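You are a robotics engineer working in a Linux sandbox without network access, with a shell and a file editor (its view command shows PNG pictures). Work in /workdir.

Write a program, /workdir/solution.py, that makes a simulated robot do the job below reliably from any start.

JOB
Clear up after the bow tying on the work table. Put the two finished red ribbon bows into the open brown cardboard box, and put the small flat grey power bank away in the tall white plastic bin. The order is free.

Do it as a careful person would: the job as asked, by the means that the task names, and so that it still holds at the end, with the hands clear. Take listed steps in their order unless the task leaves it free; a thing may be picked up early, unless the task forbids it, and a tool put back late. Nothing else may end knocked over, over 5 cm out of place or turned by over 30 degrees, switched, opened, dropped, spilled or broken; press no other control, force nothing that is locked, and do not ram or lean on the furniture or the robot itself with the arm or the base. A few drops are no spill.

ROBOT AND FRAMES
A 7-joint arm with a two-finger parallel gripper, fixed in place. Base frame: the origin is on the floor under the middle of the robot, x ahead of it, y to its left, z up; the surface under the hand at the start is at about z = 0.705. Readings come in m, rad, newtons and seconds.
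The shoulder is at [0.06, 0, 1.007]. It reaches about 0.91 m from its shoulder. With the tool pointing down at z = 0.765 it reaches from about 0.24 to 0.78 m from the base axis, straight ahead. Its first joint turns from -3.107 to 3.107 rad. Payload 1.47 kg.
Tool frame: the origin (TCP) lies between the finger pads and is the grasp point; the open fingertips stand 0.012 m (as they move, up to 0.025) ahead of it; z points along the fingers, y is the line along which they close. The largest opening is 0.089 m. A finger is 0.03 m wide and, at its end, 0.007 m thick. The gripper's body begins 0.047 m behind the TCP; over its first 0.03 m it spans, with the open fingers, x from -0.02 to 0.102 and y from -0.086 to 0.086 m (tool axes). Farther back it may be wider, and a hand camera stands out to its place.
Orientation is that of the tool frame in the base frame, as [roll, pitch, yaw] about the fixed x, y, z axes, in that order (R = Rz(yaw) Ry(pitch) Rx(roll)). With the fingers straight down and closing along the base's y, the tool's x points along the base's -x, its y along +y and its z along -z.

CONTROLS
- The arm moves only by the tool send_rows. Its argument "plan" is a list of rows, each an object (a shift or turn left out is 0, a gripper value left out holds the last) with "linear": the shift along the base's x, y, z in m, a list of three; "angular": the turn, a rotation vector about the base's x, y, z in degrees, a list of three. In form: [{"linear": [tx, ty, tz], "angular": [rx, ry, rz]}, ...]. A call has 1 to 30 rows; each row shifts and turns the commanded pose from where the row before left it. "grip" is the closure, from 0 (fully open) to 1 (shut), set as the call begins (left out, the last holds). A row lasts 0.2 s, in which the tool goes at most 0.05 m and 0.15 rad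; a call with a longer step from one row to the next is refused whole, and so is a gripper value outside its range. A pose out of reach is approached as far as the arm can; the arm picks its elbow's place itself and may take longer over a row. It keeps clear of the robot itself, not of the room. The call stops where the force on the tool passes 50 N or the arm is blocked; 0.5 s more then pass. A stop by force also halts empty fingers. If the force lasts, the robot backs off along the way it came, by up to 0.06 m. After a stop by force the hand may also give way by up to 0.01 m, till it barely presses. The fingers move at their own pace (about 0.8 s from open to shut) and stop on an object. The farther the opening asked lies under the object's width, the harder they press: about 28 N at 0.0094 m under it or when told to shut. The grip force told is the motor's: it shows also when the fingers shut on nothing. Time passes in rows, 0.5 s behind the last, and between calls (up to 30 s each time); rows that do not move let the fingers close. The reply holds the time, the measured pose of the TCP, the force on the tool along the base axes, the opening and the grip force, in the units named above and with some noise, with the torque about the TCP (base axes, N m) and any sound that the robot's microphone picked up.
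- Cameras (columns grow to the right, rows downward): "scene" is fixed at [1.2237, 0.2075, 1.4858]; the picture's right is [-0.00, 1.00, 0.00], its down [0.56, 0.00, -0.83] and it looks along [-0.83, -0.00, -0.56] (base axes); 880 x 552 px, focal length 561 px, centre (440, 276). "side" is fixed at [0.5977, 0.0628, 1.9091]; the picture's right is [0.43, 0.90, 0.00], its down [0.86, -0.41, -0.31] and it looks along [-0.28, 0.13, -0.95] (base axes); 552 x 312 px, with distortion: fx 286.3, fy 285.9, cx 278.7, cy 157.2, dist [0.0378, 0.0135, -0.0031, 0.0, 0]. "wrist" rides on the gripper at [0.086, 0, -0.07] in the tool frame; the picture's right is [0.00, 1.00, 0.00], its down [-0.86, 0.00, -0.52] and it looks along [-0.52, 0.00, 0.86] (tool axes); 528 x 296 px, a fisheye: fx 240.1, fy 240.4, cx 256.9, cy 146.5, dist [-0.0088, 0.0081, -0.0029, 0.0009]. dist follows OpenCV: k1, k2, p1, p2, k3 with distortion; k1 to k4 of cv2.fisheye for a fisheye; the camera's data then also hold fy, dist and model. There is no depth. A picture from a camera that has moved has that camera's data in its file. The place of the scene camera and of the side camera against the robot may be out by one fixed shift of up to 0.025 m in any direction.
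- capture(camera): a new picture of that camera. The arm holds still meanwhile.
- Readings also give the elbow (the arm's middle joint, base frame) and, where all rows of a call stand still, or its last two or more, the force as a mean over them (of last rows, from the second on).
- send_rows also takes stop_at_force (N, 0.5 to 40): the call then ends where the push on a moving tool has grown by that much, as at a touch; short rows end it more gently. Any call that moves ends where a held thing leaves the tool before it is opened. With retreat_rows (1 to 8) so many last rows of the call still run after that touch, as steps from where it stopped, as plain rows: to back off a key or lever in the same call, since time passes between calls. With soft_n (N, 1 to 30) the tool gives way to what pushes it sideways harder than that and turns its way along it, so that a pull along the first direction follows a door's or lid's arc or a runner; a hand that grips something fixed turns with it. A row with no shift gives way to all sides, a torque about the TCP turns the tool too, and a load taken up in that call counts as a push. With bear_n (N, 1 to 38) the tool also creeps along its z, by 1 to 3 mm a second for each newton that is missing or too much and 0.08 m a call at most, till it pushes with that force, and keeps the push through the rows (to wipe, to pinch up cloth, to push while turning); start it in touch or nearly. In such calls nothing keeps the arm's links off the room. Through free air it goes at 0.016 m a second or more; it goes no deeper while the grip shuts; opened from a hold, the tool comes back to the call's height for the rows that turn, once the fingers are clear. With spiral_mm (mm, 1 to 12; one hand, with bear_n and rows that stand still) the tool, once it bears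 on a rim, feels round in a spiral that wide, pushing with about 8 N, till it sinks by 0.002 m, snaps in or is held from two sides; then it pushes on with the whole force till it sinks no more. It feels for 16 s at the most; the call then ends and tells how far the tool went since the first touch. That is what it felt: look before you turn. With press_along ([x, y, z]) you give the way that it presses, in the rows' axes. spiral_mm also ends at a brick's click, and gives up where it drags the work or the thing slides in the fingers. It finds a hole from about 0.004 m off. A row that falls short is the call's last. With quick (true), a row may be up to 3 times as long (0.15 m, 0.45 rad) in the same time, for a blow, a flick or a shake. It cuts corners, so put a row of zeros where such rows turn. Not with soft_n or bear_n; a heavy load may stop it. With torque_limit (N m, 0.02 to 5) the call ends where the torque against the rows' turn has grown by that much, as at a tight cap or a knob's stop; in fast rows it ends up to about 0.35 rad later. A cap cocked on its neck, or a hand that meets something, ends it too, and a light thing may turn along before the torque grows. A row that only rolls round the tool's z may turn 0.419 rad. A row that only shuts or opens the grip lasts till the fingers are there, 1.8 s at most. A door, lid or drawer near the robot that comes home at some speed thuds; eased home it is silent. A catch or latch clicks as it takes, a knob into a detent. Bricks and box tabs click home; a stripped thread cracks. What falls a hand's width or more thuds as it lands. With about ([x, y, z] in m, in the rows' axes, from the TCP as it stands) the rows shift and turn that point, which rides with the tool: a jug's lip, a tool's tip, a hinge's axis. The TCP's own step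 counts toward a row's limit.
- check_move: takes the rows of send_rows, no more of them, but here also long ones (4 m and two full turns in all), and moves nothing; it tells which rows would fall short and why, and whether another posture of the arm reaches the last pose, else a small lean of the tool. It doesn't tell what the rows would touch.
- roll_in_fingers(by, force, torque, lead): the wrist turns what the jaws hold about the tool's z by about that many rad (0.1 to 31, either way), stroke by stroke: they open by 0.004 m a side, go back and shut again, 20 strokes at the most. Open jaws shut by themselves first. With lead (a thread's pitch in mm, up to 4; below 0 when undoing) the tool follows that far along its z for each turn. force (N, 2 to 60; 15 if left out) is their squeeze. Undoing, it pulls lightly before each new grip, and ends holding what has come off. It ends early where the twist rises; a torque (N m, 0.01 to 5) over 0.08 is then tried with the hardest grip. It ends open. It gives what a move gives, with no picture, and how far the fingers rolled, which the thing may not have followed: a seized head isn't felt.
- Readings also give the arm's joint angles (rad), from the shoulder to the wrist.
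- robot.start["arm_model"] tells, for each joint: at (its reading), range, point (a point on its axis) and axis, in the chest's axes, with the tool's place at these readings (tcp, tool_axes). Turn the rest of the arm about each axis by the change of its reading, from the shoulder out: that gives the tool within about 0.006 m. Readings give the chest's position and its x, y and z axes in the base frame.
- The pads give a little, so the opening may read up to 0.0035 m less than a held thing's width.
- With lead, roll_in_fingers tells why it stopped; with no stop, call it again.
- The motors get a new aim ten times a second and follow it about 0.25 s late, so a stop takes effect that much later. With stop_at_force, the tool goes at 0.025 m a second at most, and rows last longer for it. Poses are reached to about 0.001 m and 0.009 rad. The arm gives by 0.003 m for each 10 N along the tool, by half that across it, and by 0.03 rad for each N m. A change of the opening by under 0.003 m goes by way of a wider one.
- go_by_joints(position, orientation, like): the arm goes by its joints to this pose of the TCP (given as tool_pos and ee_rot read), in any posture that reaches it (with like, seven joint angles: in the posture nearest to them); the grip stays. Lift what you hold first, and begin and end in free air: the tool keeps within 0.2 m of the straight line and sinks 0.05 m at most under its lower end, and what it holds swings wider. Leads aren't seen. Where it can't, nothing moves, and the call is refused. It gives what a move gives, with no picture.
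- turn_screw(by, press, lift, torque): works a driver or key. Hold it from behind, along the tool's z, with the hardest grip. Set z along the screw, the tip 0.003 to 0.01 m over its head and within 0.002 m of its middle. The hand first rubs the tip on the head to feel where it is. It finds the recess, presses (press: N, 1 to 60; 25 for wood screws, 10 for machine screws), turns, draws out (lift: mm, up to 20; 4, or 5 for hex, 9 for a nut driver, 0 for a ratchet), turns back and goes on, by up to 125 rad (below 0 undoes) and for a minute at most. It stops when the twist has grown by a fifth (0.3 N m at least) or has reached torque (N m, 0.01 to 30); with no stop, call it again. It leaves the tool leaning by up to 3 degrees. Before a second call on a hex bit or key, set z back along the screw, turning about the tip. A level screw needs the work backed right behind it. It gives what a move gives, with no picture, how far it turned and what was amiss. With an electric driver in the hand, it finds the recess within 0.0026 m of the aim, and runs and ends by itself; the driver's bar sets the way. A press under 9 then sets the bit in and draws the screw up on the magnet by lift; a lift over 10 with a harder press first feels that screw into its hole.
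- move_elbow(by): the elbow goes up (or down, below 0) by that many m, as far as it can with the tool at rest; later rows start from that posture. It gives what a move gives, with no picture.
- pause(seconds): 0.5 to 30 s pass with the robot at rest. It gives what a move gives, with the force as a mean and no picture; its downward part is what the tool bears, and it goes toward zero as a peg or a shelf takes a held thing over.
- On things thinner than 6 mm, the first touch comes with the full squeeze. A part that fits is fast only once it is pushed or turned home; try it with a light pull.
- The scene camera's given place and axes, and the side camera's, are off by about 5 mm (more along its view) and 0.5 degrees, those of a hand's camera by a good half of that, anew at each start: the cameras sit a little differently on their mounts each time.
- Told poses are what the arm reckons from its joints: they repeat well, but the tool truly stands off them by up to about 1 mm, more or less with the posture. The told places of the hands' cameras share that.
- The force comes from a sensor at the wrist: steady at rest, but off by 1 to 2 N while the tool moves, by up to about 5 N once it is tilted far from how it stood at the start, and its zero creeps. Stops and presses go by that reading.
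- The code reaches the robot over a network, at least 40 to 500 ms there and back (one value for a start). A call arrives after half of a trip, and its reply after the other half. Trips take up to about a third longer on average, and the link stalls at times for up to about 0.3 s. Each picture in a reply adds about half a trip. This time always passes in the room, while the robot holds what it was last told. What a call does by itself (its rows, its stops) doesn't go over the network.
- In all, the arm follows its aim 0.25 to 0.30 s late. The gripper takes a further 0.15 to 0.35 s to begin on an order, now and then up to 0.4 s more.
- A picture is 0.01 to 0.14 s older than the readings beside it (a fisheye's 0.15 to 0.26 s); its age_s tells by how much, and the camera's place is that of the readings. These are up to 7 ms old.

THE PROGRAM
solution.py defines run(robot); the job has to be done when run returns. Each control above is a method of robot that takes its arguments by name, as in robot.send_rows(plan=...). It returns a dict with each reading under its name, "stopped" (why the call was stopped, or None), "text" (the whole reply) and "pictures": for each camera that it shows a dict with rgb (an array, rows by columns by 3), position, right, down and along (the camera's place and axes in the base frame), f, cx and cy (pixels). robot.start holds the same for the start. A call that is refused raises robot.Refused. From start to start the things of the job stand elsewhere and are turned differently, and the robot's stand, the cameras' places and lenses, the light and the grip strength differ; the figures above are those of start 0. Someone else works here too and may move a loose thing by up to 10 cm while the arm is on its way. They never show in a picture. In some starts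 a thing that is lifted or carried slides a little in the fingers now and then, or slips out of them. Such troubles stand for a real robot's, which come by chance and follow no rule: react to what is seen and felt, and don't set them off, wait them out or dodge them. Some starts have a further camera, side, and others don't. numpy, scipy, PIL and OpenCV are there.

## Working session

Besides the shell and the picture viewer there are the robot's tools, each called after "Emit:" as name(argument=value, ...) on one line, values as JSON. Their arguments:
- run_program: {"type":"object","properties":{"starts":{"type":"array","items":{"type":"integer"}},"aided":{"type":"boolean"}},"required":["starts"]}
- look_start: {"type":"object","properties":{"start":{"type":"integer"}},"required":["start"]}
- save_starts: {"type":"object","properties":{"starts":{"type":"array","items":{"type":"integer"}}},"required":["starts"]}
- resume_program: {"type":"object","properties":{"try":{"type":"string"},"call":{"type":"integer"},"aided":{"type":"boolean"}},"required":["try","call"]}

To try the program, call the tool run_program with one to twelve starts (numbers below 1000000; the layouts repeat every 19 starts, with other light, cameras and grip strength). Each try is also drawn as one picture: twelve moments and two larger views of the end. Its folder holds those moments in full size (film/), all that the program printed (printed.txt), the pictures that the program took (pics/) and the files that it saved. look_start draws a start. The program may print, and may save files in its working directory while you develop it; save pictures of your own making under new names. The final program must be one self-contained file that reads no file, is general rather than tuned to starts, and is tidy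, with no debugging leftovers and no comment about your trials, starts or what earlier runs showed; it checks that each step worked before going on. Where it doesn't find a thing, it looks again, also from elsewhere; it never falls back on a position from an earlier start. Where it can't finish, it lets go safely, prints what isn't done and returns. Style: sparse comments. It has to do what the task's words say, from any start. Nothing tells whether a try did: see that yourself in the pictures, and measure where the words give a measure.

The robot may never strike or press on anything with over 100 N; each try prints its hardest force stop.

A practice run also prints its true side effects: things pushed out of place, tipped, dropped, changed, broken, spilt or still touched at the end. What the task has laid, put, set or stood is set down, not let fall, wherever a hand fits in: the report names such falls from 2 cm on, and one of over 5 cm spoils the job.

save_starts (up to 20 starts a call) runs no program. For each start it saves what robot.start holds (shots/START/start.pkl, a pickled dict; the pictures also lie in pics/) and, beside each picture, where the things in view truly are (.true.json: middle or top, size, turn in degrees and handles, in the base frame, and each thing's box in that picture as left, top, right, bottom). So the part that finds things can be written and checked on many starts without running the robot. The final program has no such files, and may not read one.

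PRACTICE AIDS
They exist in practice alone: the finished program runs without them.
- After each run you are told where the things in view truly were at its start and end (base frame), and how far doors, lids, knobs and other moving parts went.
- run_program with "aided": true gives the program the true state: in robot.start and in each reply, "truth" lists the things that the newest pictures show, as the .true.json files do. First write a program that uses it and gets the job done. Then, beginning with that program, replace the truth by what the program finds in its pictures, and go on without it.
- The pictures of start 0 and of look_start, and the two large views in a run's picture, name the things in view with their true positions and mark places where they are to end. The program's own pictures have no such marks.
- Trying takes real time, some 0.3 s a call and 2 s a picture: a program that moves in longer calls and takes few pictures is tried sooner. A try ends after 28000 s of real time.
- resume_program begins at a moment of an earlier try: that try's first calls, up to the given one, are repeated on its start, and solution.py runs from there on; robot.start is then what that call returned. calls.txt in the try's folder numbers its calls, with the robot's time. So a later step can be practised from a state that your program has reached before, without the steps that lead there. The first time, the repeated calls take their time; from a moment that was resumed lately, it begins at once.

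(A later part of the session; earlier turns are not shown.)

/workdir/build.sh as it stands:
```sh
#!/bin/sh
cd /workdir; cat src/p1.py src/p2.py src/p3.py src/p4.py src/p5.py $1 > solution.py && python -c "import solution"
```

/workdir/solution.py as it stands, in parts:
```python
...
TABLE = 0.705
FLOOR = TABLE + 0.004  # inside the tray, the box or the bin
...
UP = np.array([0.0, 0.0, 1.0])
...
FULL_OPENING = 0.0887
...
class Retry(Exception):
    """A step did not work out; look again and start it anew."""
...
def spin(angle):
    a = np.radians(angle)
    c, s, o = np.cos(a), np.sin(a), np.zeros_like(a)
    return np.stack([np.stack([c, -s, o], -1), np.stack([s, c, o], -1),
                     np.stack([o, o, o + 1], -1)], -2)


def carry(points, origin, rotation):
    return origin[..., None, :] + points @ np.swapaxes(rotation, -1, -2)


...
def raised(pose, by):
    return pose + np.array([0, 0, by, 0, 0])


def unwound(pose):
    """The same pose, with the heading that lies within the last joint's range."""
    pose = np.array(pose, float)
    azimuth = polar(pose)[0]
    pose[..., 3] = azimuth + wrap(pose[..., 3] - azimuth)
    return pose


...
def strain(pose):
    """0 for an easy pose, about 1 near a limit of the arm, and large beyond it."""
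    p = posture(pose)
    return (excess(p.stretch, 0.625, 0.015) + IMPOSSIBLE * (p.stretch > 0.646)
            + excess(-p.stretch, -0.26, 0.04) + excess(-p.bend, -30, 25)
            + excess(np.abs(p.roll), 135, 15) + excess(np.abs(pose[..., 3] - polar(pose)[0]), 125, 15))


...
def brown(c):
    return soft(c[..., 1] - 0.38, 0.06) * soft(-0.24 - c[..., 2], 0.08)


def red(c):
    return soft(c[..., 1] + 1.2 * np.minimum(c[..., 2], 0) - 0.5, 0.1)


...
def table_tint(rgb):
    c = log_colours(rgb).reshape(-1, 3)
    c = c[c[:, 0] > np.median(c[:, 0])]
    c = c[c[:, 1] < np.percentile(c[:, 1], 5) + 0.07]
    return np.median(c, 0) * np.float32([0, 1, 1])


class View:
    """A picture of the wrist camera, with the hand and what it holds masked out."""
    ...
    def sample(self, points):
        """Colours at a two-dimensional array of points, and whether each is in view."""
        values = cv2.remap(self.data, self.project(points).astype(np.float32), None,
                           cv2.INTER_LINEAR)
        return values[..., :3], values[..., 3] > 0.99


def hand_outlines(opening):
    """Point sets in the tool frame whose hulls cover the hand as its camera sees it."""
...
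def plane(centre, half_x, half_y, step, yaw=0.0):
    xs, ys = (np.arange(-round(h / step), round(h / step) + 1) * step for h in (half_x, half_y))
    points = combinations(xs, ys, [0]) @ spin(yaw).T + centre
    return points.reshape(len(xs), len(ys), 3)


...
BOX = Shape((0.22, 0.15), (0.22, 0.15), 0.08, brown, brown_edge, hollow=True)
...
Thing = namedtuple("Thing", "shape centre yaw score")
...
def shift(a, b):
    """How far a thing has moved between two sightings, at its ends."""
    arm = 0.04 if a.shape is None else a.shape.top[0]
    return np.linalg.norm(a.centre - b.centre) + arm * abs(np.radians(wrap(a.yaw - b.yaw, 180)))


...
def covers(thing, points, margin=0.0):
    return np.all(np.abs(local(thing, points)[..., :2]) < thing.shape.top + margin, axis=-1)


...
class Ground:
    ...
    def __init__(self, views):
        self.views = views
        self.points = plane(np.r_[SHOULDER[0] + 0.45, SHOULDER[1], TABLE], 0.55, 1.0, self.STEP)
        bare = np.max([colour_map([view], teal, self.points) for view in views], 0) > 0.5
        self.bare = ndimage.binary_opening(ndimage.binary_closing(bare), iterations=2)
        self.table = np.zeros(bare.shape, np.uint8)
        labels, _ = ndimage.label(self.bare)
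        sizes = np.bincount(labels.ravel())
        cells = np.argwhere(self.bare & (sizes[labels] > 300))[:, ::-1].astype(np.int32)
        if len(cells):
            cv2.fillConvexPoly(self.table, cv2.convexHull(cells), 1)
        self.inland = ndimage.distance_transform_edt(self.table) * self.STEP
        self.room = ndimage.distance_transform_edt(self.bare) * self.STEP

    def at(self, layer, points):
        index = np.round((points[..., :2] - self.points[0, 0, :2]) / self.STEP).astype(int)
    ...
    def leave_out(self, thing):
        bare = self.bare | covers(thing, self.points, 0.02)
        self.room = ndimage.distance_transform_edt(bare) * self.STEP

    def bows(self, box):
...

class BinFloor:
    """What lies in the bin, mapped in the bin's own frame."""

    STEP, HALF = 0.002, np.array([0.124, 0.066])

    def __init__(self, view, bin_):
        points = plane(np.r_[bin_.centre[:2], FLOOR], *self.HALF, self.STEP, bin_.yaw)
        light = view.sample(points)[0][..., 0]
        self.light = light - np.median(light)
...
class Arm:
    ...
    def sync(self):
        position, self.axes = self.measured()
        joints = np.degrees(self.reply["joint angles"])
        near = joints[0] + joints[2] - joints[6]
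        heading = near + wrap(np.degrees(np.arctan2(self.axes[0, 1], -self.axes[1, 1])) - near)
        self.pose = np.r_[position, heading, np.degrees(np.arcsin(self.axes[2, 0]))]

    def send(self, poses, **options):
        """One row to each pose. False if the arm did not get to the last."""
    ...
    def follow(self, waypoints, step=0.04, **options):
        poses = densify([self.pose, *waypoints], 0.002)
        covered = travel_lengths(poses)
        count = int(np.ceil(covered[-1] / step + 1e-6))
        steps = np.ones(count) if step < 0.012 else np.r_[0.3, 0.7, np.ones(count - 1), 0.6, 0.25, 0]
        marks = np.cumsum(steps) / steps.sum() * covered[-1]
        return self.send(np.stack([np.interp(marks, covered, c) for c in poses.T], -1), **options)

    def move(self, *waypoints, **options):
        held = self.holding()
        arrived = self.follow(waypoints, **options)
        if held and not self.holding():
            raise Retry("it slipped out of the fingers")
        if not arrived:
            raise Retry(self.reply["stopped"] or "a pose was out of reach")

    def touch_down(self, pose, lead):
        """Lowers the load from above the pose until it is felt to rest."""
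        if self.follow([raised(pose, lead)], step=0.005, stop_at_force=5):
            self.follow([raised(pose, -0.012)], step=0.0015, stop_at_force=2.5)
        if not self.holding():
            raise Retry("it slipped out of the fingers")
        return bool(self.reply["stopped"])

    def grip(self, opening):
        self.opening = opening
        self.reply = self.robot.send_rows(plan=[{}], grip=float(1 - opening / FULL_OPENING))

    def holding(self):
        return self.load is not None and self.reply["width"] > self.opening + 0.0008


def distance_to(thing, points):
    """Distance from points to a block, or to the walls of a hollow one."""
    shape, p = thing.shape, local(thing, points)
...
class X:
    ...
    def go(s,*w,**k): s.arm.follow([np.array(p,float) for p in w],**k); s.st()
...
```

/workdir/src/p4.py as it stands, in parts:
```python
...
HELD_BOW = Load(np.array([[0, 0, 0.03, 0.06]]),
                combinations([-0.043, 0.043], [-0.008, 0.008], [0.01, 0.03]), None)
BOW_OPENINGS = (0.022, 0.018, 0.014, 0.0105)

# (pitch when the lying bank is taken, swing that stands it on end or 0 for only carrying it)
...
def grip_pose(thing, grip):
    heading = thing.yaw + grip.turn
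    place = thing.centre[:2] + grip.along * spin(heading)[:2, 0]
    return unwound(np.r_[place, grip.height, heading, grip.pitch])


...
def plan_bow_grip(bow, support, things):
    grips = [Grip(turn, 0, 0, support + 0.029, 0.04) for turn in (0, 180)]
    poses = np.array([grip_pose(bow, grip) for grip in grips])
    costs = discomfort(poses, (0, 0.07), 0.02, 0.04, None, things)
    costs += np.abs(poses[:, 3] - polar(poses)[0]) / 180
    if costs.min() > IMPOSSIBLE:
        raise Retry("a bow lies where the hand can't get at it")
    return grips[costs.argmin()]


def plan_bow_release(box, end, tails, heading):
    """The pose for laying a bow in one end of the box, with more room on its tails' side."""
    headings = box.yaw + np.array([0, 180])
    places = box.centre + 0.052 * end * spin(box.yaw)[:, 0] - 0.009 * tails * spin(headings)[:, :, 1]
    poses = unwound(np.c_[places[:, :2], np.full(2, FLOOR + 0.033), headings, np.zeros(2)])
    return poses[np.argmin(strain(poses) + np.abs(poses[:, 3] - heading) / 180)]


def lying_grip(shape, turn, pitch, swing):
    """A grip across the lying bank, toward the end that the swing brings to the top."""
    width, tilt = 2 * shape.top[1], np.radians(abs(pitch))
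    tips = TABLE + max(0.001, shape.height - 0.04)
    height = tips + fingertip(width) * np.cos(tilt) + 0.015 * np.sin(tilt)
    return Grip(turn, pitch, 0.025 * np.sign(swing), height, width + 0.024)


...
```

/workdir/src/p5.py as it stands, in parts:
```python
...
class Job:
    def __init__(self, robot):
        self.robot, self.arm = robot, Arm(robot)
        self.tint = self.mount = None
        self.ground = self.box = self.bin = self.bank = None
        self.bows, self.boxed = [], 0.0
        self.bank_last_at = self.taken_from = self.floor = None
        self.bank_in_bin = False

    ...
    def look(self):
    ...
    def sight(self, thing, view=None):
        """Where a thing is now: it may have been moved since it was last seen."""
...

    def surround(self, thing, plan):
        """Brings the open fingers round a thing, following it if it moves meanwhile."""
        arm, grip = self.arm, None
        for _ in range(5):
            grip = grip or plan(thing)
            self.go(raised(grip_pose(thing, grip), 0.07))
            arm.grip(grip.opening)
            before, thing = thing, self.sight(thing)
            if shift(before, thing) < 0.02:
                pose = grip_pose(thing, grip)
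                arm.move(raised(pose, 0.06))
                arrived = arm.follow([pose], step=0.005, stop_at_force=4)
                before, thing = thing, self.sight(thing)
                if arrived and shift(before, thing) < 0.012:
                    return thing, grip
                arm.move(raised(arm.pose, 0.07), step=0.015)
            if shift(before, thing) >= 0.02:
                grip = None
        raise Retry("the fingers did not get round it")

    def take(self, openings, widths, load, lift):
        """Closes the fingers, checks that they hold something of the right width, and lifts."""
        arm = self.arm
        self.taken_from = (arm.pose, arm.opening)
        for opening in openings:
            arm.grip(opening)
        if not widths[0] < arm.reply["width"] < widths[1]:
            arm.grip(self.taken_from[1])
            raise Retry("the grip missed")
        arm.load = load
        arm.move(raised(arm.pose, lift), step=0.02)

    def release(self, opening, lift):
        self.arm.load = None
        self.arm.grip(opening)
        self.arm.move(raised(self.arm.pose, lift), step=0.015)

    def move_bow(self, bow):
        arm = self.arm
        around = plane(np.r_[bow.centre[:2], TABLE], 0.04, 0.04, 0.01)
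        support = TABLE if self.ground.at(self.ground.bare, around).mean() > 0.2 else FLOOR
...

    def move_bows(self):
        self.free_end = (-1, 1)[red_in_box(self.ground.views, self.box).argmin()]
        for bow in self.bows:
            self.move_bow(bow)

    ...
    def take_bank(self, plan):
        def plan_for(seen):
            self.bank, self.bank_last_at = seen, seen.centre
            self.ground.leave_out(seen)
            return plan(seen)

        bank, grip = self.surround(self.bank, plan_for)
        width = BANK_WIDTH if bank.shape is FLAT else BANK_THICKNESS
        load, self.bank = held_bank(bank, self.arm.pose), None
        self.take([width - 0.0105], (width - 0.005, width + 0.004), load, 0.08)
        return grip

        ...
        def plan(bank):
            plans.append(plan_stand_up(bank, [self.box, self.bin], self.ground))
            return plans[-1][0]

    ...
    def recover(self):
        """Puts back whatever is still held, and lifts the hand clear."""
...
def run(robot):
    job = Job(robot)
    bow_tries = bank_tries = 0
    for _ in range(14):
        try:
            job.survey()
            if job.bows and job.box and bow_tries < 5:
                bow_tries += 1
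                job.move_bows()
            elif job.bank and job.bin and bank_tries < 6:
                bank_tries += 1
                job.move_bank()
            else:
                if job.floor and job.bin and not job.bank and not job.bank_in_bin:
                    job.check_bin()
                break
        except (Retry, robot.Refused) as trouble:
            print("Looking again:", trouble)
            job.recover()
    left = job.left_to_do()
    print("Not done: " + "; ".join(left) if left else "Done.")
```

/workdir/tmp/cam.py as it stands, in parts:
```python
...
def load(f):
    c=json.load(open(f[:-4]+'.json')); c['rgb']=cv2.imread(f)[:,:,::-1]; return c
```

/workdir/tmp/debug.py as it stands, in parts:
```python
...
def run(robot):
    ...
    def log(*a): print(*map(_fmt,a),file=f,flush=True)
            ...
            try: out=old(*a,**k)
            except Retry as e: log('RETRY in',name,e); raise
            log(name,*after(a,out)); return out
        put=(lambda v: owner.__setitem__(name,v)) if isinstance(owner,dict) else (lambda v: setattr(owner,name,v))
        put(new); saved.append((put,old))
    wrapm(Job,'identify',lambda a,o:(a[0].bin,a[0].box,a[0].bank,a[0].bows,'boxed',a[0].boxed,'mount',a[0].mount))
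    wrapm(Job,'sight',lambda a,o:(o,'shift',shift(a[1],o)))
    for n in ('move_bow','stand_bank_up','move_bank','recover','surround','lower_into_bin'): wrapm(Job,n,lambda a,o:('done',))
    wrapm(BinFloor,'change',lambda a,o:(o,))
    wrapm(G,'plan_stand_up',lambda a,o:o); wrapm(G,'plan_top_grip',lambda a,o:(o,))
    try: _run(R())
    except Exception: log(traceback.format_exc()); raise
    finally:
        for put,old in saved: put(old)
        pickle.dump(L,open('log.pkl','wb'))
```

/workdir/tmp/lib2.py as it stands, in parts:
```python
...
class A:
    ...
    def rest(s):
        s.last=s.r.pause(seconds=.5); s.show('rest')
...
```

View /workdir/tmp/a.png

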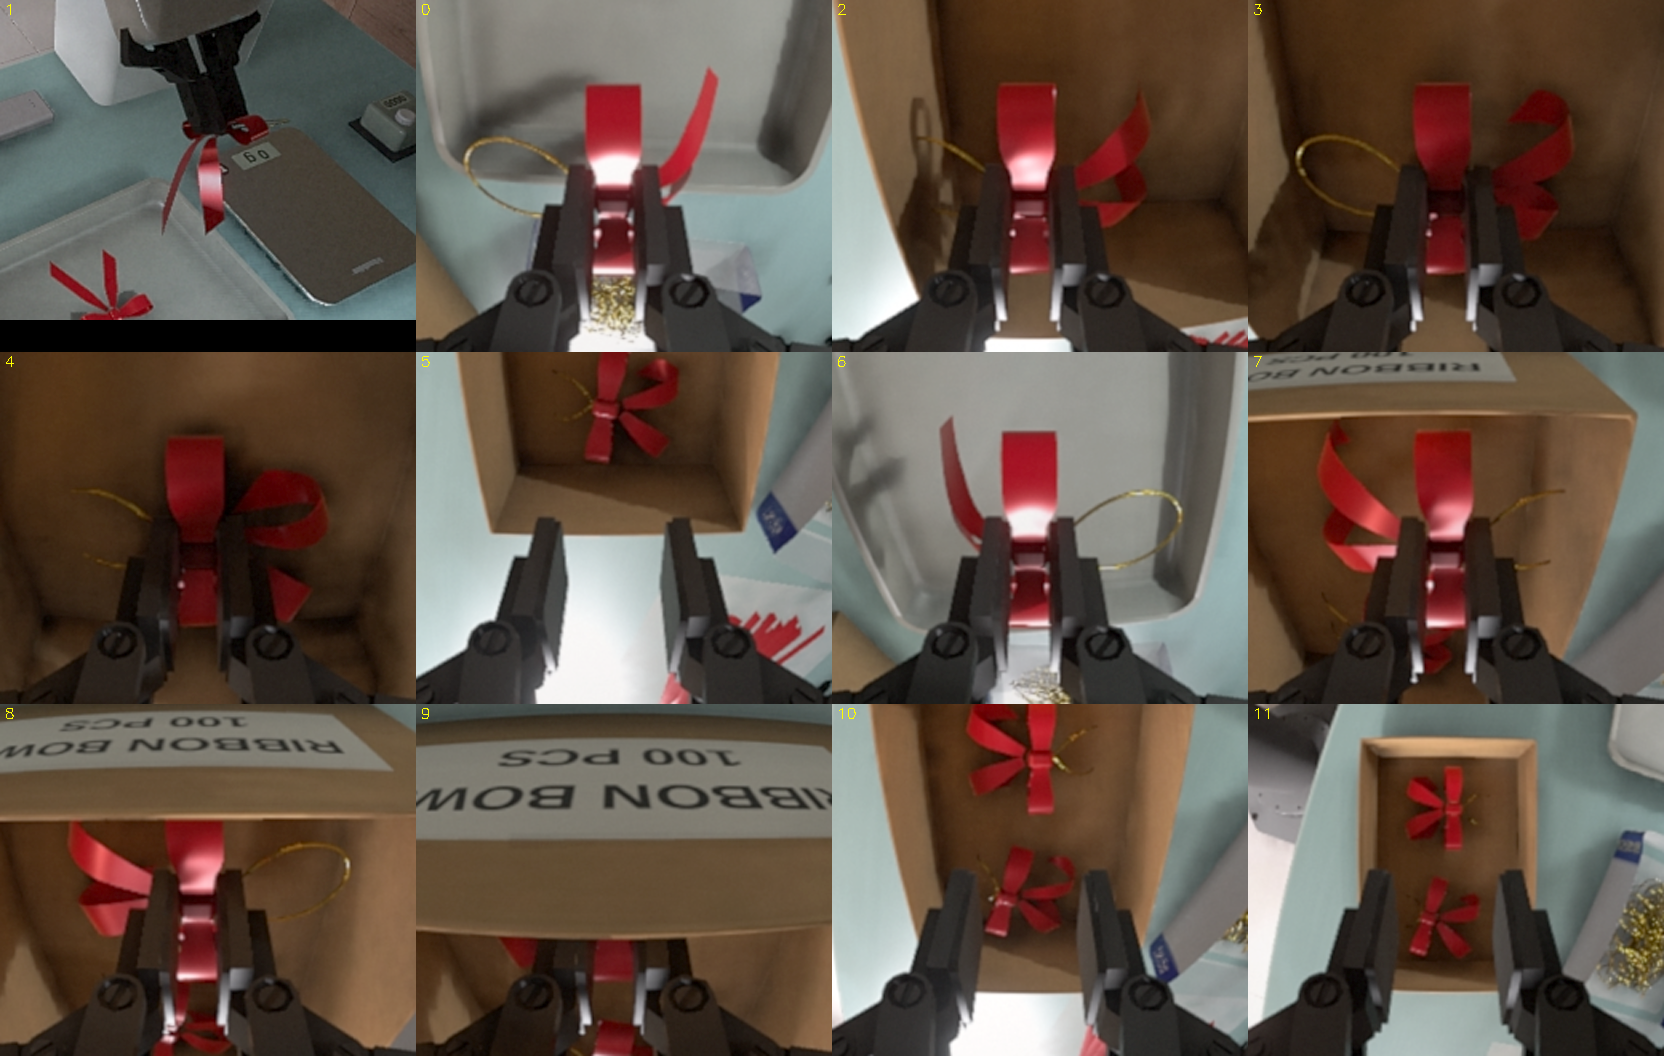

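```bash
cd /workdir && cp -r src tmp/src_v1 && python - <<'E'
import re
def sub(f,a,b,n=1):
    s=open(f).read(); assert s.count(a)>=1,(f,a); open(f,'w').write(s.replace(a,b) if n==0 else s.replace(a,b,n))
p2,p3,p4,p5=('src/p%d.py'%k for k in (2,3,4,5))
sub(p2,'''        self.room = ndimage.distance_transform_edt(self.bare) * self.STEP

    def at''','''        self.room = ndimage.distance_transform_edt(self.bare) * self.STEP

    def at''')
sub(p2,'''        bare = self.bare | covers(thing, self.points, 0.02)
        self.room = ndimage.distance_transform_edt(bare) * self.STEP
''','''        self.bare |= covers(thing, self.points, 0.02)
        self.room = ndimage.distance_transform_edt(self.bare) * self.STEP
''')
sub(p2,'''class BinFloor:''','''def box_is_beneath(view, box):
    """Whether the box's opening, as far as a close view shows it, is still where it was."""
    opening = plane(box.centre + UP * BOX.height / 2, *(BOX.top - 0.014), 0.004, box.yaw)
    colours, seen = view.sample(opening)
    return np.sum((brown(colours) + red(colours) < 0.4) & seen) < 0.08 * seen.sum()


class BinFloor:''')
sub(p3,'''            self.follow([raised(pose, -0.012)], step=0.0015, stop_at_force=2.5)''','''            self.follow([raised(pose, -0.025)], step=0.0015, stop_at_force=2.5)''')
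sub(p3,'''grip=float(1 - opening / FULL_OPENING))
''','''grip=float(1 - opening / FULL_OPENING))
        self.sync()

    def rest_at(self, z):
        """Goes to a height close by, and tells the upward force on the tool there."""
        self.send([raised(self.pose, z - self.pose[2])] * 5)
        return self.reply["force"][2]
''')
sub(p4,'''BOW_OPENINGS = (0.022, 0.018, 0.014, 0.0105)
''','''KNOT_WIDTH = 0.016
# the tool's height over the support at which the fingertips reach the knot but not the tails' roots
KNOT_GRIP = 0.0298
''')
sub(p4,'support + 0.029, 0.04) for','support + KNOT_GRIP + 0.0015, 0.04) for')
a=open(p4).read(); i=a.index('def plan_bow_release'); j=a.index('def lying_grip')
open(p4,'w').write(a[:i]+'''def plan_bow_release(box, end, tails, heading):
    """Poses for laying a bow in one end of the box: over it, at its rim, and at its floor.

    The last stretch leads away from the hanging tails, so that they come to lie flat.
    """
    place = box.centre + 0.052 * end * spin(box.yaw)[:, 0]
    poses = unwound(np.array([[*place[:2], FLOOR, box.yaw + turn, 0] for turn in (0, 180)]))
    pose = poses[np.argmin(strain(raised(poses, 0.05)) + np.abs(poses[:, 3] - heading) / 180)]
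    aside = np.r_[tails * spin(pose[3])[:, 1], 0, 0]
    return [raised(pose + by * aside, lift) for by, lift in ((0.018, 0.2), (0.018, 0.1), (-0.008, 0.043))]


'''+a[j:])
a=open(p5).read(); i=a.index('    def surround'); j=a.index('    def move_bows')
open(p5,'w').write(a[:i]+'''    def surround(self, thing, plan):
        """Brings the open fingers round a thing, following it if it moves meanwhile."""
        arm, grip = self.arm, None
        for _ in range(5):
            grip = grip or plan(thing)
            self.go(raised(grip_pose(thing, grip), 0.07))
            arm.grip(grip.opening)
            before, thing = thing, self.sight(thing)
            if shift(before, thing) < 0.02:
                pose = grip_pose(thing, grip)
                arm.move(raised(pose, 0.06))
                arrived = arm.follow([pose], step=0.005, stop_at_force=4)
                # so close a view tells that the thing is there, but less well than the last where
                if arrived and shift(thing, self.sight(thing)) < 0.025:
                    self.taken_from = (pose, grip.opening)
                    return thing, grip
                arm.move(raised(arm.pose, 0.07), step=0.015)
            else:
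                grip = None
        raise Retry("the fingers did not get round it")

    def lift(self, load, by):
        self.arm.load = load
        self.arm.move(raised(self.arm.pose, by), step=0.02)

    def release(self, opening, lift):
        self.arm.load = None
        self.arm.grip(opening)
        self.arm.move(raised(self.arm.pose, lift), step=0.015)

    def pinch_knot(self, height):
        """Grips the knot between the fingertips, a little lower after each miss."""
        arm = self.arm
        unloaded = arm.rest_at(arm.pose[2])
        for z in height - 0.0015 * np.arange(5):
            arm.grip(KNOT_WIDTH + 0.003)
            pressing = arm.rest_at(z) - unloaded > 1
            if pressing:
                arm.rest_at(z + 0.002)
            arm.grip(KNOT_WIDTH - 0.0055)
            if arm.reply["width"] > KNOT_WIDTH - 0.0046:
                return
            if pressing:
                break
        arm.grip(0.04)
        raise Retry("the grip missed the knot")

    def move_bow(self, bow):
        arm = self.arm
        around = plane(np.r_[bow.centre[:2], TABLE], 0.04, 0.04, 0.01)
        support = TABLE if self.ground.at(self.ground.bare, around).mean() > 0.2 else FLOOR
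        bow, _ = self.surround(bow, lambda seen: plan_bow_grip(seen, support, [self.box, self.bin]))
        tails = np.sign(spin(bow.yaw)[:, 1] @ spin(arm.pose[3])[:, 1])
        self.pinch_knot(support + KNOT_GRIP)
        self.lift(HELD_BOW, 0.09)
        for _ in range(5):
            self.go(plan_bow_release(self.box, self.free_end, tails, arm.pose[3])[0])
            before, self.box = self.box, self.sight(self.box)
            if shift(before, self.box) > 0.025:
                continue
            over, rim, floor = plan_bow_release(self.box, self.free_end, tails, arm.pose[3])
            arm.move(over, rim, step=0.015)
            if box_is_beneath(self.look(), self.box):
                arrived = arm.feel([floor])
                if arrived and box_is_beneath(self.look(), self.box):
                    self.release(0.03, 0.12)
                    self.free_end = -self.free_end
                    return
            arm.move(raised(arm.pose, over[2] - arm.pose[2]), step=0.02)
        raise Retry("the bow could not be laid in the box")

'''+a[j:])
sub(p5,'''        self.take([width - 0.0105], (width - 0.005, width + 0.004), load, 0.08)
''','''        self.arm.grip(width - 0.0105)
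        if abs(self.arm.reply["width"] - width) > 0.005:
            self.arm.grip(grip.opening)
            raise Retry("the grip missed the power bank")
        self.lift(load, 0.08)
''')
sub(p5,'''        self.bows, self.boxed = [], 0.0
''','''        self.bows, self.boxed, self.free_end = [], 0.0, 1
''')
sub(p5,"arrived = arm.follow([pose], step=0.005, stop_at_force=4)","arrived = arm.feel([pose])")
a=open(p3).read(); i=a.index('    def move('); j=a.index('    def grip(')
open(p3,'w').write(a[:i]+'''    def check_load(self):
        if self.load and not self.holding():
            self.load = None
            raise Retry("it slipped out of the fingers")

    def move(self, *waypoints, **options):
        arrived = self.follow(waypoints, **options)
        self.check_load()
        if not arrived:
            raise Retry(self.reply["stopped"] or "a pose was out of reach")

    def feel(self, waypoints, step=0.005, force=4):
        """Moves slowly. False if something was touched on the way."""
        arrived = self.follow(waypoints, step, stop_at_force=force)
        self.check_load()
        return arrived

    def touch_down(self, pose, lead):
        """Lowers the load from above the pose. True once it is felt to rest."""
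        return not (self.feel([raised(pose, lead)]) and self.feel([raised(pose, -0.025)], 0.0015, 2.5))

'''+a[j:])
sub(p5,'''            print("Looking again:", trouble)
            job.recover()
''','''            print("Looking again:", trouble)
            try:
                job.recover()
            except (Retry, robot.Refused) as trouble:
                print("While putting it back:", trouble)
''')
E
sed -i "s/wrapm(BinFloor,'change',lambda a,o:(o,))/wrapm(BinFloor,'change',lambda a,o:(o,)); wrapm(G,'box_is_beneath',lambda a,o:(o,))/" tmp/debug.py
./build.sh tmp/debug.py && cat > tmp/t6.py <<'E'
import sys,pickle; sys.path.insert(0,'/workdir')
from solution import *
def mkview(e,tint,load=None):
    r=e['reply']; ax=Rotation.from_euler('xyz',r['ee_rot']).as_matrix(); pos=np.array(r['tool_pos'])
    h=hand_outlines(r['width'])+([load.corners] if load else [])
    return View(e['cam'],tint,[carry(p,pos,ax) for p in h])
if __name__=='__main__':
  from tmp.surv import surv
  for run,start,pics in (('016_start38',38,(2,3,4,7,8,9)),('013_start39',39,(5,9)),('014_start39',39,(7,8,9))):
    L=pickle.load(open(f'/workdir/runs/{run}/log.pkl','rb')); tint=table_tint(pickle.load(open(f'/workdir/runs/011_start{start}/log.pkl','rb'))[0]['cam']['rgb']) if 0 else None
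    import glob; from PIL import Image
    tint=table_tint(np.array(Image.open(sorted(glob.glob(f'/workdir/runs/011_start{start}/pics/*wrist.png'))[1]).convert('RGB')))
    for k in pics:
        v=mkview(L[k],tint,HELD_BOW); t=[t for t in L[k]['truth'] if 'box' in t['name']][0]; out=[]
        for d in ((0,0),(.005,.005),(.04,0),(-.04,0),(0,.04),(0,-.04)):
            box=Thing(BOX,np.array(t['centre'])+spin(t['yaw']+90.)@np.r_[d,0],t['yaw']+90.,1)
            op=plane(box.centre + UP * BOX.height / 2, *(BOX.top - 0.014), 0.004, box.yaw); c,s=v.sample(op)
            out.append('%.2f'%(np.sum((brown(c)+red(c)<.4)&s)/max(s.sum(),1)))
        print(run,k,round(L[k]['reply']['tool_pos'][2],3),s.sum(),out)
E
sed -i '/from tmp.surv/d' tmp/t6.py; python tmp/t6.py
```

```text
016_start38 2 0.788 695 ['0.00', '0.00', '0.01', '0.00', '0.21', '0.27']
016_start38 3 0.767 615 ['0.00', '0.00', '0.00', '0.00', '0.28', '0.28']
016_start38 4 0.744 372 ['0.00', '0.00', '0.00', '0.00', '0.20', '0.09']
016_start38 7 0.787 688 ['0.00', '0.00', '0.00', '0.22', '0.37', '0.30']
016_start38 8 0.767 389 ['0.00', '0.00', '0.00', '0.27', '0.46', '0.36']
016_start38 9 0.743 160 ['0.00', '0.00', '0.00', '0.29', '0.43', '0.16']
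013_start39 5 0.742 344 ['0.00', '0.00', '0.00', '0.00', '0.16', '0.01']
013_start39 9 0.742 135 ['0.00', '0.00', '0.21', '0.00', '0.09', '0.43']
014_start39 7 0.784 927 ['0.00', '0.00', '0.00', '0.00', '0.32', '0.18']
014_start39 8 0.765 660 ['0.00', '0.00', '0.00', '0.00', '0.31', '0.11']
014_start39 9 0.752 423 ['0.00', '0.00', '0.00', '0.00', '0.29', '0.03']
```

```bash
cd /workdir && sed -i 's/< 0.08 \* seen.sum()/< 0.05 * seen.sum()/' src/p2.py && ./build.sh tmp/debug.py
```

```text
(no output)
```

Emit:
run_program(starts=[38,41], aided=true)

```text
start 38: the program ran to its end; ended at 294 s after 120 calls; force stops 0; side effects: none; picture: runs/017_start38/film.png
truly, at the start (base frame, m): ribbon bow middle [0.686, 0.137, 0.713], turned 96.0 degrees; small packing box middle [0.464, -0.073, 0.745], turned -163.0 degrees; ribbon bow middle [0.699, 0.23, 0.713], turned -94.0 degrees; grey power bank middle [0.4, 0.27, 0.715], turned 90.0 degrees; white plastic bin middle [0.369, 0.523, 0.84], turned 87.0 degrees
truly, at the end (base frame, m): ribbon bow middle [0.474, -0.128, 0.714], turned 107.0 degrees; small packing box middle [0.464, -0.073, 0.745], turned -163.0 degrees; ribbon bow middle [0.456, -0.023, 0.714], turned -72.0 degrees; grey power bank middle [0.37, 0.565, 0.765], turned -76.0 degrees; white plastic bin middle [0.369, 0.523, 0.84], turned 87.0 degrees; black charger middle [0.378, 0.477, 0.732], turned 91.0 degrees; charger lead middle [0.346, 0.517, 0.712]; charger lead's plug middle [0.402, 0.594, 0.715], turned 88.0 degrees
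truly, parts that move: kitchen scale tare button slides from 0 (shut) to 2 (open) mm: -0 at the start, -0 to -0 on the way, -0 at the end; tally counter count key slides from 0 (shut) to 5 (open) mm: -0 at the start, -0 to -0 on the way, -0 at the end; tally counter clear key slides from 0 (shut) to 5 (open) mm: -0 at the start, -0 to -0 on the way, -0 at the end
Looking again: it slipped out of the fingers
Done.

start 41: the program ran to its end; ended at 303 s after 128 calls; force stops 0; side effects: none; picture: runs/017_start41/film.png
truly, at the start (base frame, m): ribbon bow middle [0.586, 0.137, 0.713], turned 96.0 degrees; small packing box middle [0.381, -0.11, 0.745], turned 39.0 degrees; ribbon bow middle [0.599, 0.23, 0.713], turned -94.0 degrees; grey power bank middle [0.3, 0.27, 0.715], turned 90.0 degrees; white plastic bin middle [0.29, 0.663, 0.84], turned 94.0 degrees
truly, at the end (base frame, m): small packing box middle [0.381, -0.11, 0.745], turned 39.0 degrees; ribbon bow middle [0.338, -0.072, 0.714], turned 131.0 degrees; grey power bank middle [0.3, 0.27, 0.715], turned 90.0 degrees; white plastic bin middle [0.29, 0.663, 0.84], turned 94.0 degrees
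truly, parts that move: kitchen scale tare button slides from 0 (shut) to 2 (open) mm: -0 at the start, -0 to -0 on the way, -0 at the end
Looking again: a thing is not as it was
Looking again: a thing is not as it was
Looking again: a thing is not as it was
Looking again: a thing is not as it was
Looking again: a thing is not as it was
Looking again: a thing is not as it was
Not done: the power bank is not in the bin
```

```bash
cd /workdir; cat > tmp/lg.sh <<'E'
#!/bin/sh
# compact log: lg.sh run from to
sed -n "${2:-1},${3:-999}p" /workdir/runs/$1/log.txt | sed -e 's/ bow([^)]*)//g' -e 's/stopped in row \([0-9]*\): the force.*/TOUCH r\1/' -e 's/, /,/g' | awk '/PIC/{gsub(/ box\([^)]*\)/,"")}1' | cut -c1-${4:-150}
E
chmod +x tmp/lg.sh; tmp/lg.sh 017_start38 55 175
```

```text
 42 PIC 11 bank(0.400 0.270 0.715 y90.0 t0) bin(0.369 0.523 0.840 y87.0 t0)
box_is_beneath True
 43 t81 n1 [0.452,-0.021,0.752] h107 p-0 F [-0.1,0.0,0.2] w0.0297 g0 q [-49,16,43,144,-26,26,-91]  
 44 t84 n13 [0.452,-0.021,0.873] h107 p-0 F [-0.1,-0.1,-0.1] w0.0297 g0 q [-54,-11,51,141,12,46,-119]  
move_bow done
 45 t86 n1 [0.452,-0.021,0.872] h107 p-0 F [0.0,-0.1,-0.1] w0.0889 g0 q [-54,-11,51,141,12,46,-119]  
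 46 t91 n20 [0.439,0.033,1.199] h5 p31 F [-0.3,0.2,-0.1] w0.0889 g0 q [-48,-50,28,123,37,75,-30]  
 47 PIC 12 bank(0.400 0.270 0.715 y90.0 t0) bin(0.369 0.523 0.840 y87.0 t0)
 48 t95 n15 [0.325,0.424,1.179] h58 p31 F [-0.1,-0.2,0.3] w0.0889 g0 q [3,-26,42,111,27,59,-19]  
 49 PIC 13 bank(0.400 0.270 0.715 y90.0 t0) bin(0.369 0.523 0.840 y87.0 t0)
identify BIN(0.368 0.525 87 s0.69) BOX(0.462 -0.075 107 s0.82) FLAT(0.400 0.271 90 s0.89) [] boxed 1.51 mount [0.001,-0.001,-0.004]
 50 t100 n1 [0.325,0.424,1.179] h58 p31 F [-0.4,-0.1,0.2] w0.0889 g0 q [3,-26,42,111,27,59,-19]  
 51 t103 n9 [0.366,0.48,1.14] h86 p31 F [-0.2,0.1,0.3] w0.0889 g0 q [7,-3,43,101,23,57,-44]  
 52 PIC 14 bank(0.400 0.270 0.715 y90.0 t0) bin(0.369 0.523 0.840 y87.0 t0)
sight BIN(0.368 0.525 86 s0.63) shift 0.0009
plan_stand_up Grip(0 35 -0.025 0.732 0.08) [0.442,0.193,0.786,45.0,-55.0] END(0.430 0.181 135 s1.00)
 53 t107 n16 [0.4,0.246,0.802] h90 p35 F [-0.2,-0.1,0.2] w0.0889 g0 q [7,6,21,146,71,31,-127]  
 54 t109 n1 [0.399,0.246,0.802] h90 p35 F [-0.1,-0.2,0.3] w0.0801 g0 q [7,6,21,146,71,31,-127]  
 55 PIC 15 bank(0.400 0.270 0.715 y90.0 t0) bin(0.369 0.523 0.840 y87.0 t0)
sight FLAT(0.399 0.271 90 s0.90) shift 0.001103
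 56 t110 n5 [0.399,0.246,0.792] h90 p35 F [-0.3,-0.1,0.2] w0.0801 g0 q [7,8,21,146,73,30,-129]  
 57 t114 n13 [0.399,0.246,0.733] h90 p35 F [-0.5,-0.3,0.6] w0.0801 g0 q [4,21,24,142,83,23,-143]  
 58 PIC 16 bank(0.400 0.270 0.715 y90.0 t0) bin(0.369 0.523 0.840 y87.0 t0)
sight FLAT(0.400 0.269 90 s0.79) shift 0.001866
surround done
 59 t115 n1 [0.4,0.246,0.732] h90 p35 F [0.3,0.1,0.6] w0.0561 g27 q [4,21,24,142,83,23,-144]  
 60 t118 n9 [0.399,0.246,0.812] h90 p35 F [-0.4,-0.2,-1.2] w0.0561 g27 q [4,4,23,147,69,32,-124]  
 61 t122 n20 [0.442,0.193,0.836] h45 p-55 F [0.1,-0.5,-1.3] w0.0561 g27 q [21,49,18,76,-19,112,-3]  
 62 t124 n7 [0.442,0.193,0.806] h45 p-55 F [0.4,-0.1,-1.3] w0.0561 g27 q [21,51,17,77,-19,109,-2]  
 63 t128 n30 [0.442,0.193,0.786] h45 p-55 F [0.1,0.1,0.3] w0.0561 g26 q [21,54,17,76,-20,107,-2] TOUCH r16
 64 t130 n1 [0.442,0.193,0.786] h45 p-55 F [0.2,-0.2,0.5] w0.0803 g0 q [21,54,17,76,-20,107,-2]  
 65 t132 n10 [0.442,0.193,0.866] h45 p-55 F [0.3,0.0,0.1] w0.0803 g0 q [21,46,17,75,-18,115,-4]  
stand_bank_up done
plan_top_grip Grip(0 12 -0.003 0.808 0.05)
 66 t138 n22 [0.433,0.179,0.878] h135 p12 F [-0.1,-0.3,0.2] w0.0803 g0 q [3,0,18,132,13,54,-122]  
 67 t140 n1 [0.432,0.179,0.878] h135 p12 F [0.1,-0.1,0.4] w0.0504 g0 q [3,0,18,132,14,54,-123]  
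 68 PIC 17 bank(0.430 0.181 0.761 y-106.0 t90) bin(0.369 0.523 0.840 y87.0 t0)
sight END(0.429 0.180 134 s0.75) shift 0.002011
 69 t141 n5 [0.431,0.178,0.868] h134 p12 F [0.0,-0.3,0.4] w0.0504 g0 q [3,1,18,133,13,52,-122]  
 70 t144 n13 [0.431,0.178,0.808] h134 p12 F [-0.2,-0.3,0.3] w0.0504 g0 q [3,8,18,136,12,41,-123]  
 71 PIC 18 bank(0.430 0.181 0.761 y-106.0 t90) bin(0.369 0.523 0.840 y87.0 t0)
sight END(0.428 0.182 135 s0.68) shift 0.002442
surround done
 72 t147 n1 [0.432,0.177,0.808] h134 p12 F [0.3,0.0,1.0] w0.0200 g26 q [3,8,18,136,12,41,-122]  
 73 t149 n9 [0.431,0.178,0.881] h134 p12 F [-0.3,-0.2,1.0] w0.0099 g0 q [3,-1,18,133,14,54,-122] stopped in row 9: the held thing left the tool; the c
RETRY in move_bank it slipped out of the fingers
 74 t151 n10 [0.431,0.178,0.962] h134 p12 F [-0.2,-0.3,0.4] w0.0099 g0 q [3,-8,17,125,14,67,-121]  
recover done
 75 t153 n1 [0.431,0.178,0.962] h134 p12 F [-0.1,-0.3,0.5] w0.0889 g0 q [3,-8,17,125,14,67,-121]  
 76 t158 n24 [0.439,0.033,1.2] h5 p31 F [-0.3,0.5,0.4] w0.0889 g0 q [-28,-43,19,124,23,68,-19]  
 77 PIC 19 bank(0.427 0.182 0.761 y-137.0 t90) bin(0.369 0.523 0.840 y87.0 t0)
 78 t162 n15 [0.324,0.425,1.179] h58 p31 F [-0.2,0.0,0.6] w0.0889 g0 q [-7,-30,48,110,34,63,-23]  
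 79 PIC 20 bank(0.427 0.182 0.761 y-137.0 t90) bin(0.369 0.523 0.840 y87.0 t0)
identify BIN(0.369 0.525 86 s0.70) BOX(0.462 -0.076 107 s0.82) END(0.428 0.181 135 s0.88) [] boxed 1.471 mount [0.001,-0.001,-0.004]
 80 t169 n1 [0.325,0.425,1.179] h58 p31 F [-0.3,0.0,0.2] w0.0889 g0 q [-7,-30,48,110,34,63,-23]  
 81 t171 n9 [0.366,0.48,1.14] h87 p31 F [-0.5,-0.1,0.7] w0.0889 g0 q [-6,-4,56,101,25,57,-45]  
 82 PIC 21 bank(0.427 0.182 0.761 y-137.0 t90) bin(0.369 0.523 0.840 y87.0 t0)
sight BIN(0.368 0.524 86 s0.65) shift 0.001189
plan_top_grip Grip(0 12 -0.003 0.808 0.05)
 83 t176 n15 [0.43,0.178,0.878] h135 p12 F [-0.2,-0.3,0.3] w0.0889 g0 q [-16,0,36,132,14,54,-124]  
 84 t177 n1 [0.43,0.178,0.878] h135 p12 F [-0.3,-0.1,0.6] w0.0495 g0 q [-16,0,36,132,14,54,-124]  
 85 PIC 22 bank(0.427 0.182 0.761 y-137.0 t90) bin(0.369 0.523 0.840 y87.0 t0)
sight END(0.426 0.181 134 s0.77) shift 0.002413
 86 t179 n5 [0.428,0.179,0.868] h134 p12 F [-0.3,-0.3,0.7] w0.0495 g0 q [-15,0,36,134,14,52,-123]  
 87 t182 n13 [0.428,0.179,0.808] h134 p12 F [-0.3,-0.2,0.9] w0.0495 g0 q [-19,10,41,137,7,41,-119]  
 88 PIC 23 bank(0.427 0.182 0.761 y-137.0 t90) bin(0.369 0.523 0.840 y87.0 t0)
sight END(0.426 0.182 135 s0.73) shift 0.001609
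surround done
 89 t184 n1 [0.428,0.179,0.808] h134 p12 F [-0.4,-0.1,0.8] w0.0200 g28 q [-19,10,41,137,7,41,-119]  
 90 t186 n9 [0.428,0.179,0.889] h134 p12 F [-0.2,-0.3,-1.7] w0.0200 g28 q [-21,-3,41,133,15,55,-123]  
 91 t191 n19 [0.365,0.481,1.122] h86 p32 F [-0.3,-0.2,-1.1] w0.0200 g28 q [-10,-5,60,105,28,54,-48]  
 92 PIC 24 bank(0.367 0.501 1.079 y85.0 t90) bin(0.369 0.523 0.840 y87.0 t0)
sight BIN(0.368 0.521 86 s0.58) shift 0.003363
 93 t195 n18 [0.366,0.481,1.062] h86 p17 F [-0.4,-0.2,-1.2] w0.0200 g28 q [-1,11,61,99,-2,60,-27]  
 94 PIC 25 bank(0.367 0.489 1.016 y77.0 t89) bin(0.369 0.523 0.840 y87.0 t0)
sight BIN(0.367 0.517 87 s0.60) shift 0.005975
 95 t202 n30 [0.368,0.526,0.934] h86 p12 F [-0.2,-0.2,-1.3] w0.0200 g28 q [16,29,50,99,-21,52,-14]  
 96 t206 n16 [0.37,0.561,0.864] h86 p12 F [-0.3,0.0,-1.3] w0.0200 g28 q [25,39,43,94,-28,47,-10]  
 97 t208 n7 [0.37,0.561,0.833] h86 p12 F [-0.3,-0.1,-1.4] w0.0200 g28 q [25,43,42,95,-31,43,-8]  
 98 t211 n30 [0.37,0.561,0.816] h86 p12 F [-0.2,-0.1,-1.5] w0.0200 g28 q [26,44,41,95,-32,42,-7] TOUCH r14
 99 t212 n1 [0.37,0.561,0.816] h86 p12 F [-0.2,0.1,0.5] w0.0323 g0 q [26,44,41,95,-32,42,-7]  
 100 t219 n30 [0.366,0.481,1.1] h86 p26 F [-0.4,0.0,0.4] w0.0323 g0 q [-7,1,60,103,16,56,-40]  
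 101 t220 n5 [0.366,0.481,1.122] h86 p32 F [-0.5,0.0,0.5] w0.0323 g0 q [-8,-4,58,104,27,54,-47]  
lower_into_bin done
 102 t222 n1 [0.366,0.481,1.122] h86 p32 F [-0.7,-0.1,0.6] w0.0889 g0 q [-8,-4,58,104,27,54,-47]  
 103 t224 n5 [0.366,0.472,1.14] h87 p31 F [-0.5,-0.2,0.7] w0.0889 g0 q [-13,-6,60,102,29,59,-48]  
 104 PIC 26 bank(0.370 0.565 0.765 y-76.0 t90) bin(0.369 0.523 0.840 y87.0 t0)
sight BIN(0.368 0.524 87 s0.63) shift 0.008081
change 0.000324
move_bank done
 105 t225 n1 [0.366,0.472,1.14] h87 p31 F [-0.6,0.1,0.6] w0.0889 g0 q [-13,-6,60,102,29,59,-48]  
 106 t229 n17 [0.438,0.033,1.201] h5 p31 F [-0.5,0.3,0.1] w0.0889 g0 q [-36,-45,23,123,28,70,-23]  
 107 PIC 27 bank(0.370 0.565 0.765 y-76.0 t90) bin(0.369 0.523 0.840 y87.0 t0)
 108 t232 n15 [0.324,0.424,1.18] h58 p31 F [-0.4,0.1,0.5] w0.0889 g0 q [-12,-34,50,110,39,65,-27]  
 109 PIC 28 bank(0.370 0.565 0.765 y-76.0 t90) bin(0.369 0.523 0.840 y87.0 t0)
identify BIN(0.369 0.525 86 s0.70) BOX(0.467 -0.066 108 s0.83) None [] boxed 1.494 mount [0.001,-0.001,-0.004]
 110 t242 n23 [0.403,-0.241,1.201] h-35 p31 F [-0.5,0.5,0.1] w0.0889 g0 q [-58,-34,15,120,14,62,-11]  
 111 PIC 29 bank(0.370 0.565 0.765 y-76.0 t90) bin(0.369 0.523 0.840 y87.0 t0)
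identify BIN(0.369 0.525 86 s0.70) BOX(0.467 -0.065 108 s0.85) None [] boxed 1.742 mount [0.001,-0.001,-0.004]
 112 t251 n19 [0.562,0.29,1.151] h30 p31 F [-0.3,0.3,0.5] w0.0889 g0 q [-34,-7,61,102,8,50,-6]  
 113 PIC 30 bank(0.370 0.565 0.765 y-76.0 t90) bin(0.369 0.523 0.840 y87.0 t0)
identify BIN(0.369 0.525 86 s0.67) BOX(0.467 -0.065 108 s0.84) None [] boxed 1.79 mount [0.001,-0.001,-0.004]
 114 t262 n17 [0.096,0.418,1.2] h85 p31 F [-0.1,-0.1,0.5] w0.0889 g0 q [21,-47,36,118,42,75,-32]  
 115 PIC 31 bank(0.370 0.565 0.765 y-76.0 t90) bin(0.369 0.523 0.840 y87.0 t0)
identify BIN(0.369 0.525 86 s0.68) BOX(0.467 -0.065 108 s0.84) None [] boxed 1.79 mount [0.001,-0.001,-0.004]
 116 t277 n13 [0.305,0.172,1.2] h35 p31 F [-0.1,0.2,0.3] w0.0889 g0 q [1,-58,14,130,24,78,-23]  
 117 PIC 32 bank(0.370 0.565 0.765 y-76.0 t90) bin(0.369 0.523 0.840 y87.0 t0)
identify BIN(0.369 0.524 86 s0.69) BOX(0.467 -0.066 107 s0.79) None [] boxed 1.877 mount [0.001,-0.001,-0.004]
 118 t291 n1 [0.305,0.173,1.201] h35 p31 F [-0.6,0.5,0.6] w0.0889 g0 q [1,-58,14,130,24,78,-23]  
 119 t294 n13 [0.365,0.479,1.14] h86 p31 F [-0.4,-0.1,0.6] w0.0889 g0 q [15,-3,36,101,23,57,-43]  
 120 PIC 33 bank(0.370 0.565 0.765 y-76.0 t90) bin(0.369 0.523 0.840 y87.0 t0)
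sight BIN(0.368 0.524 87 s0.63) shift 0.002256
change 0.000868
```

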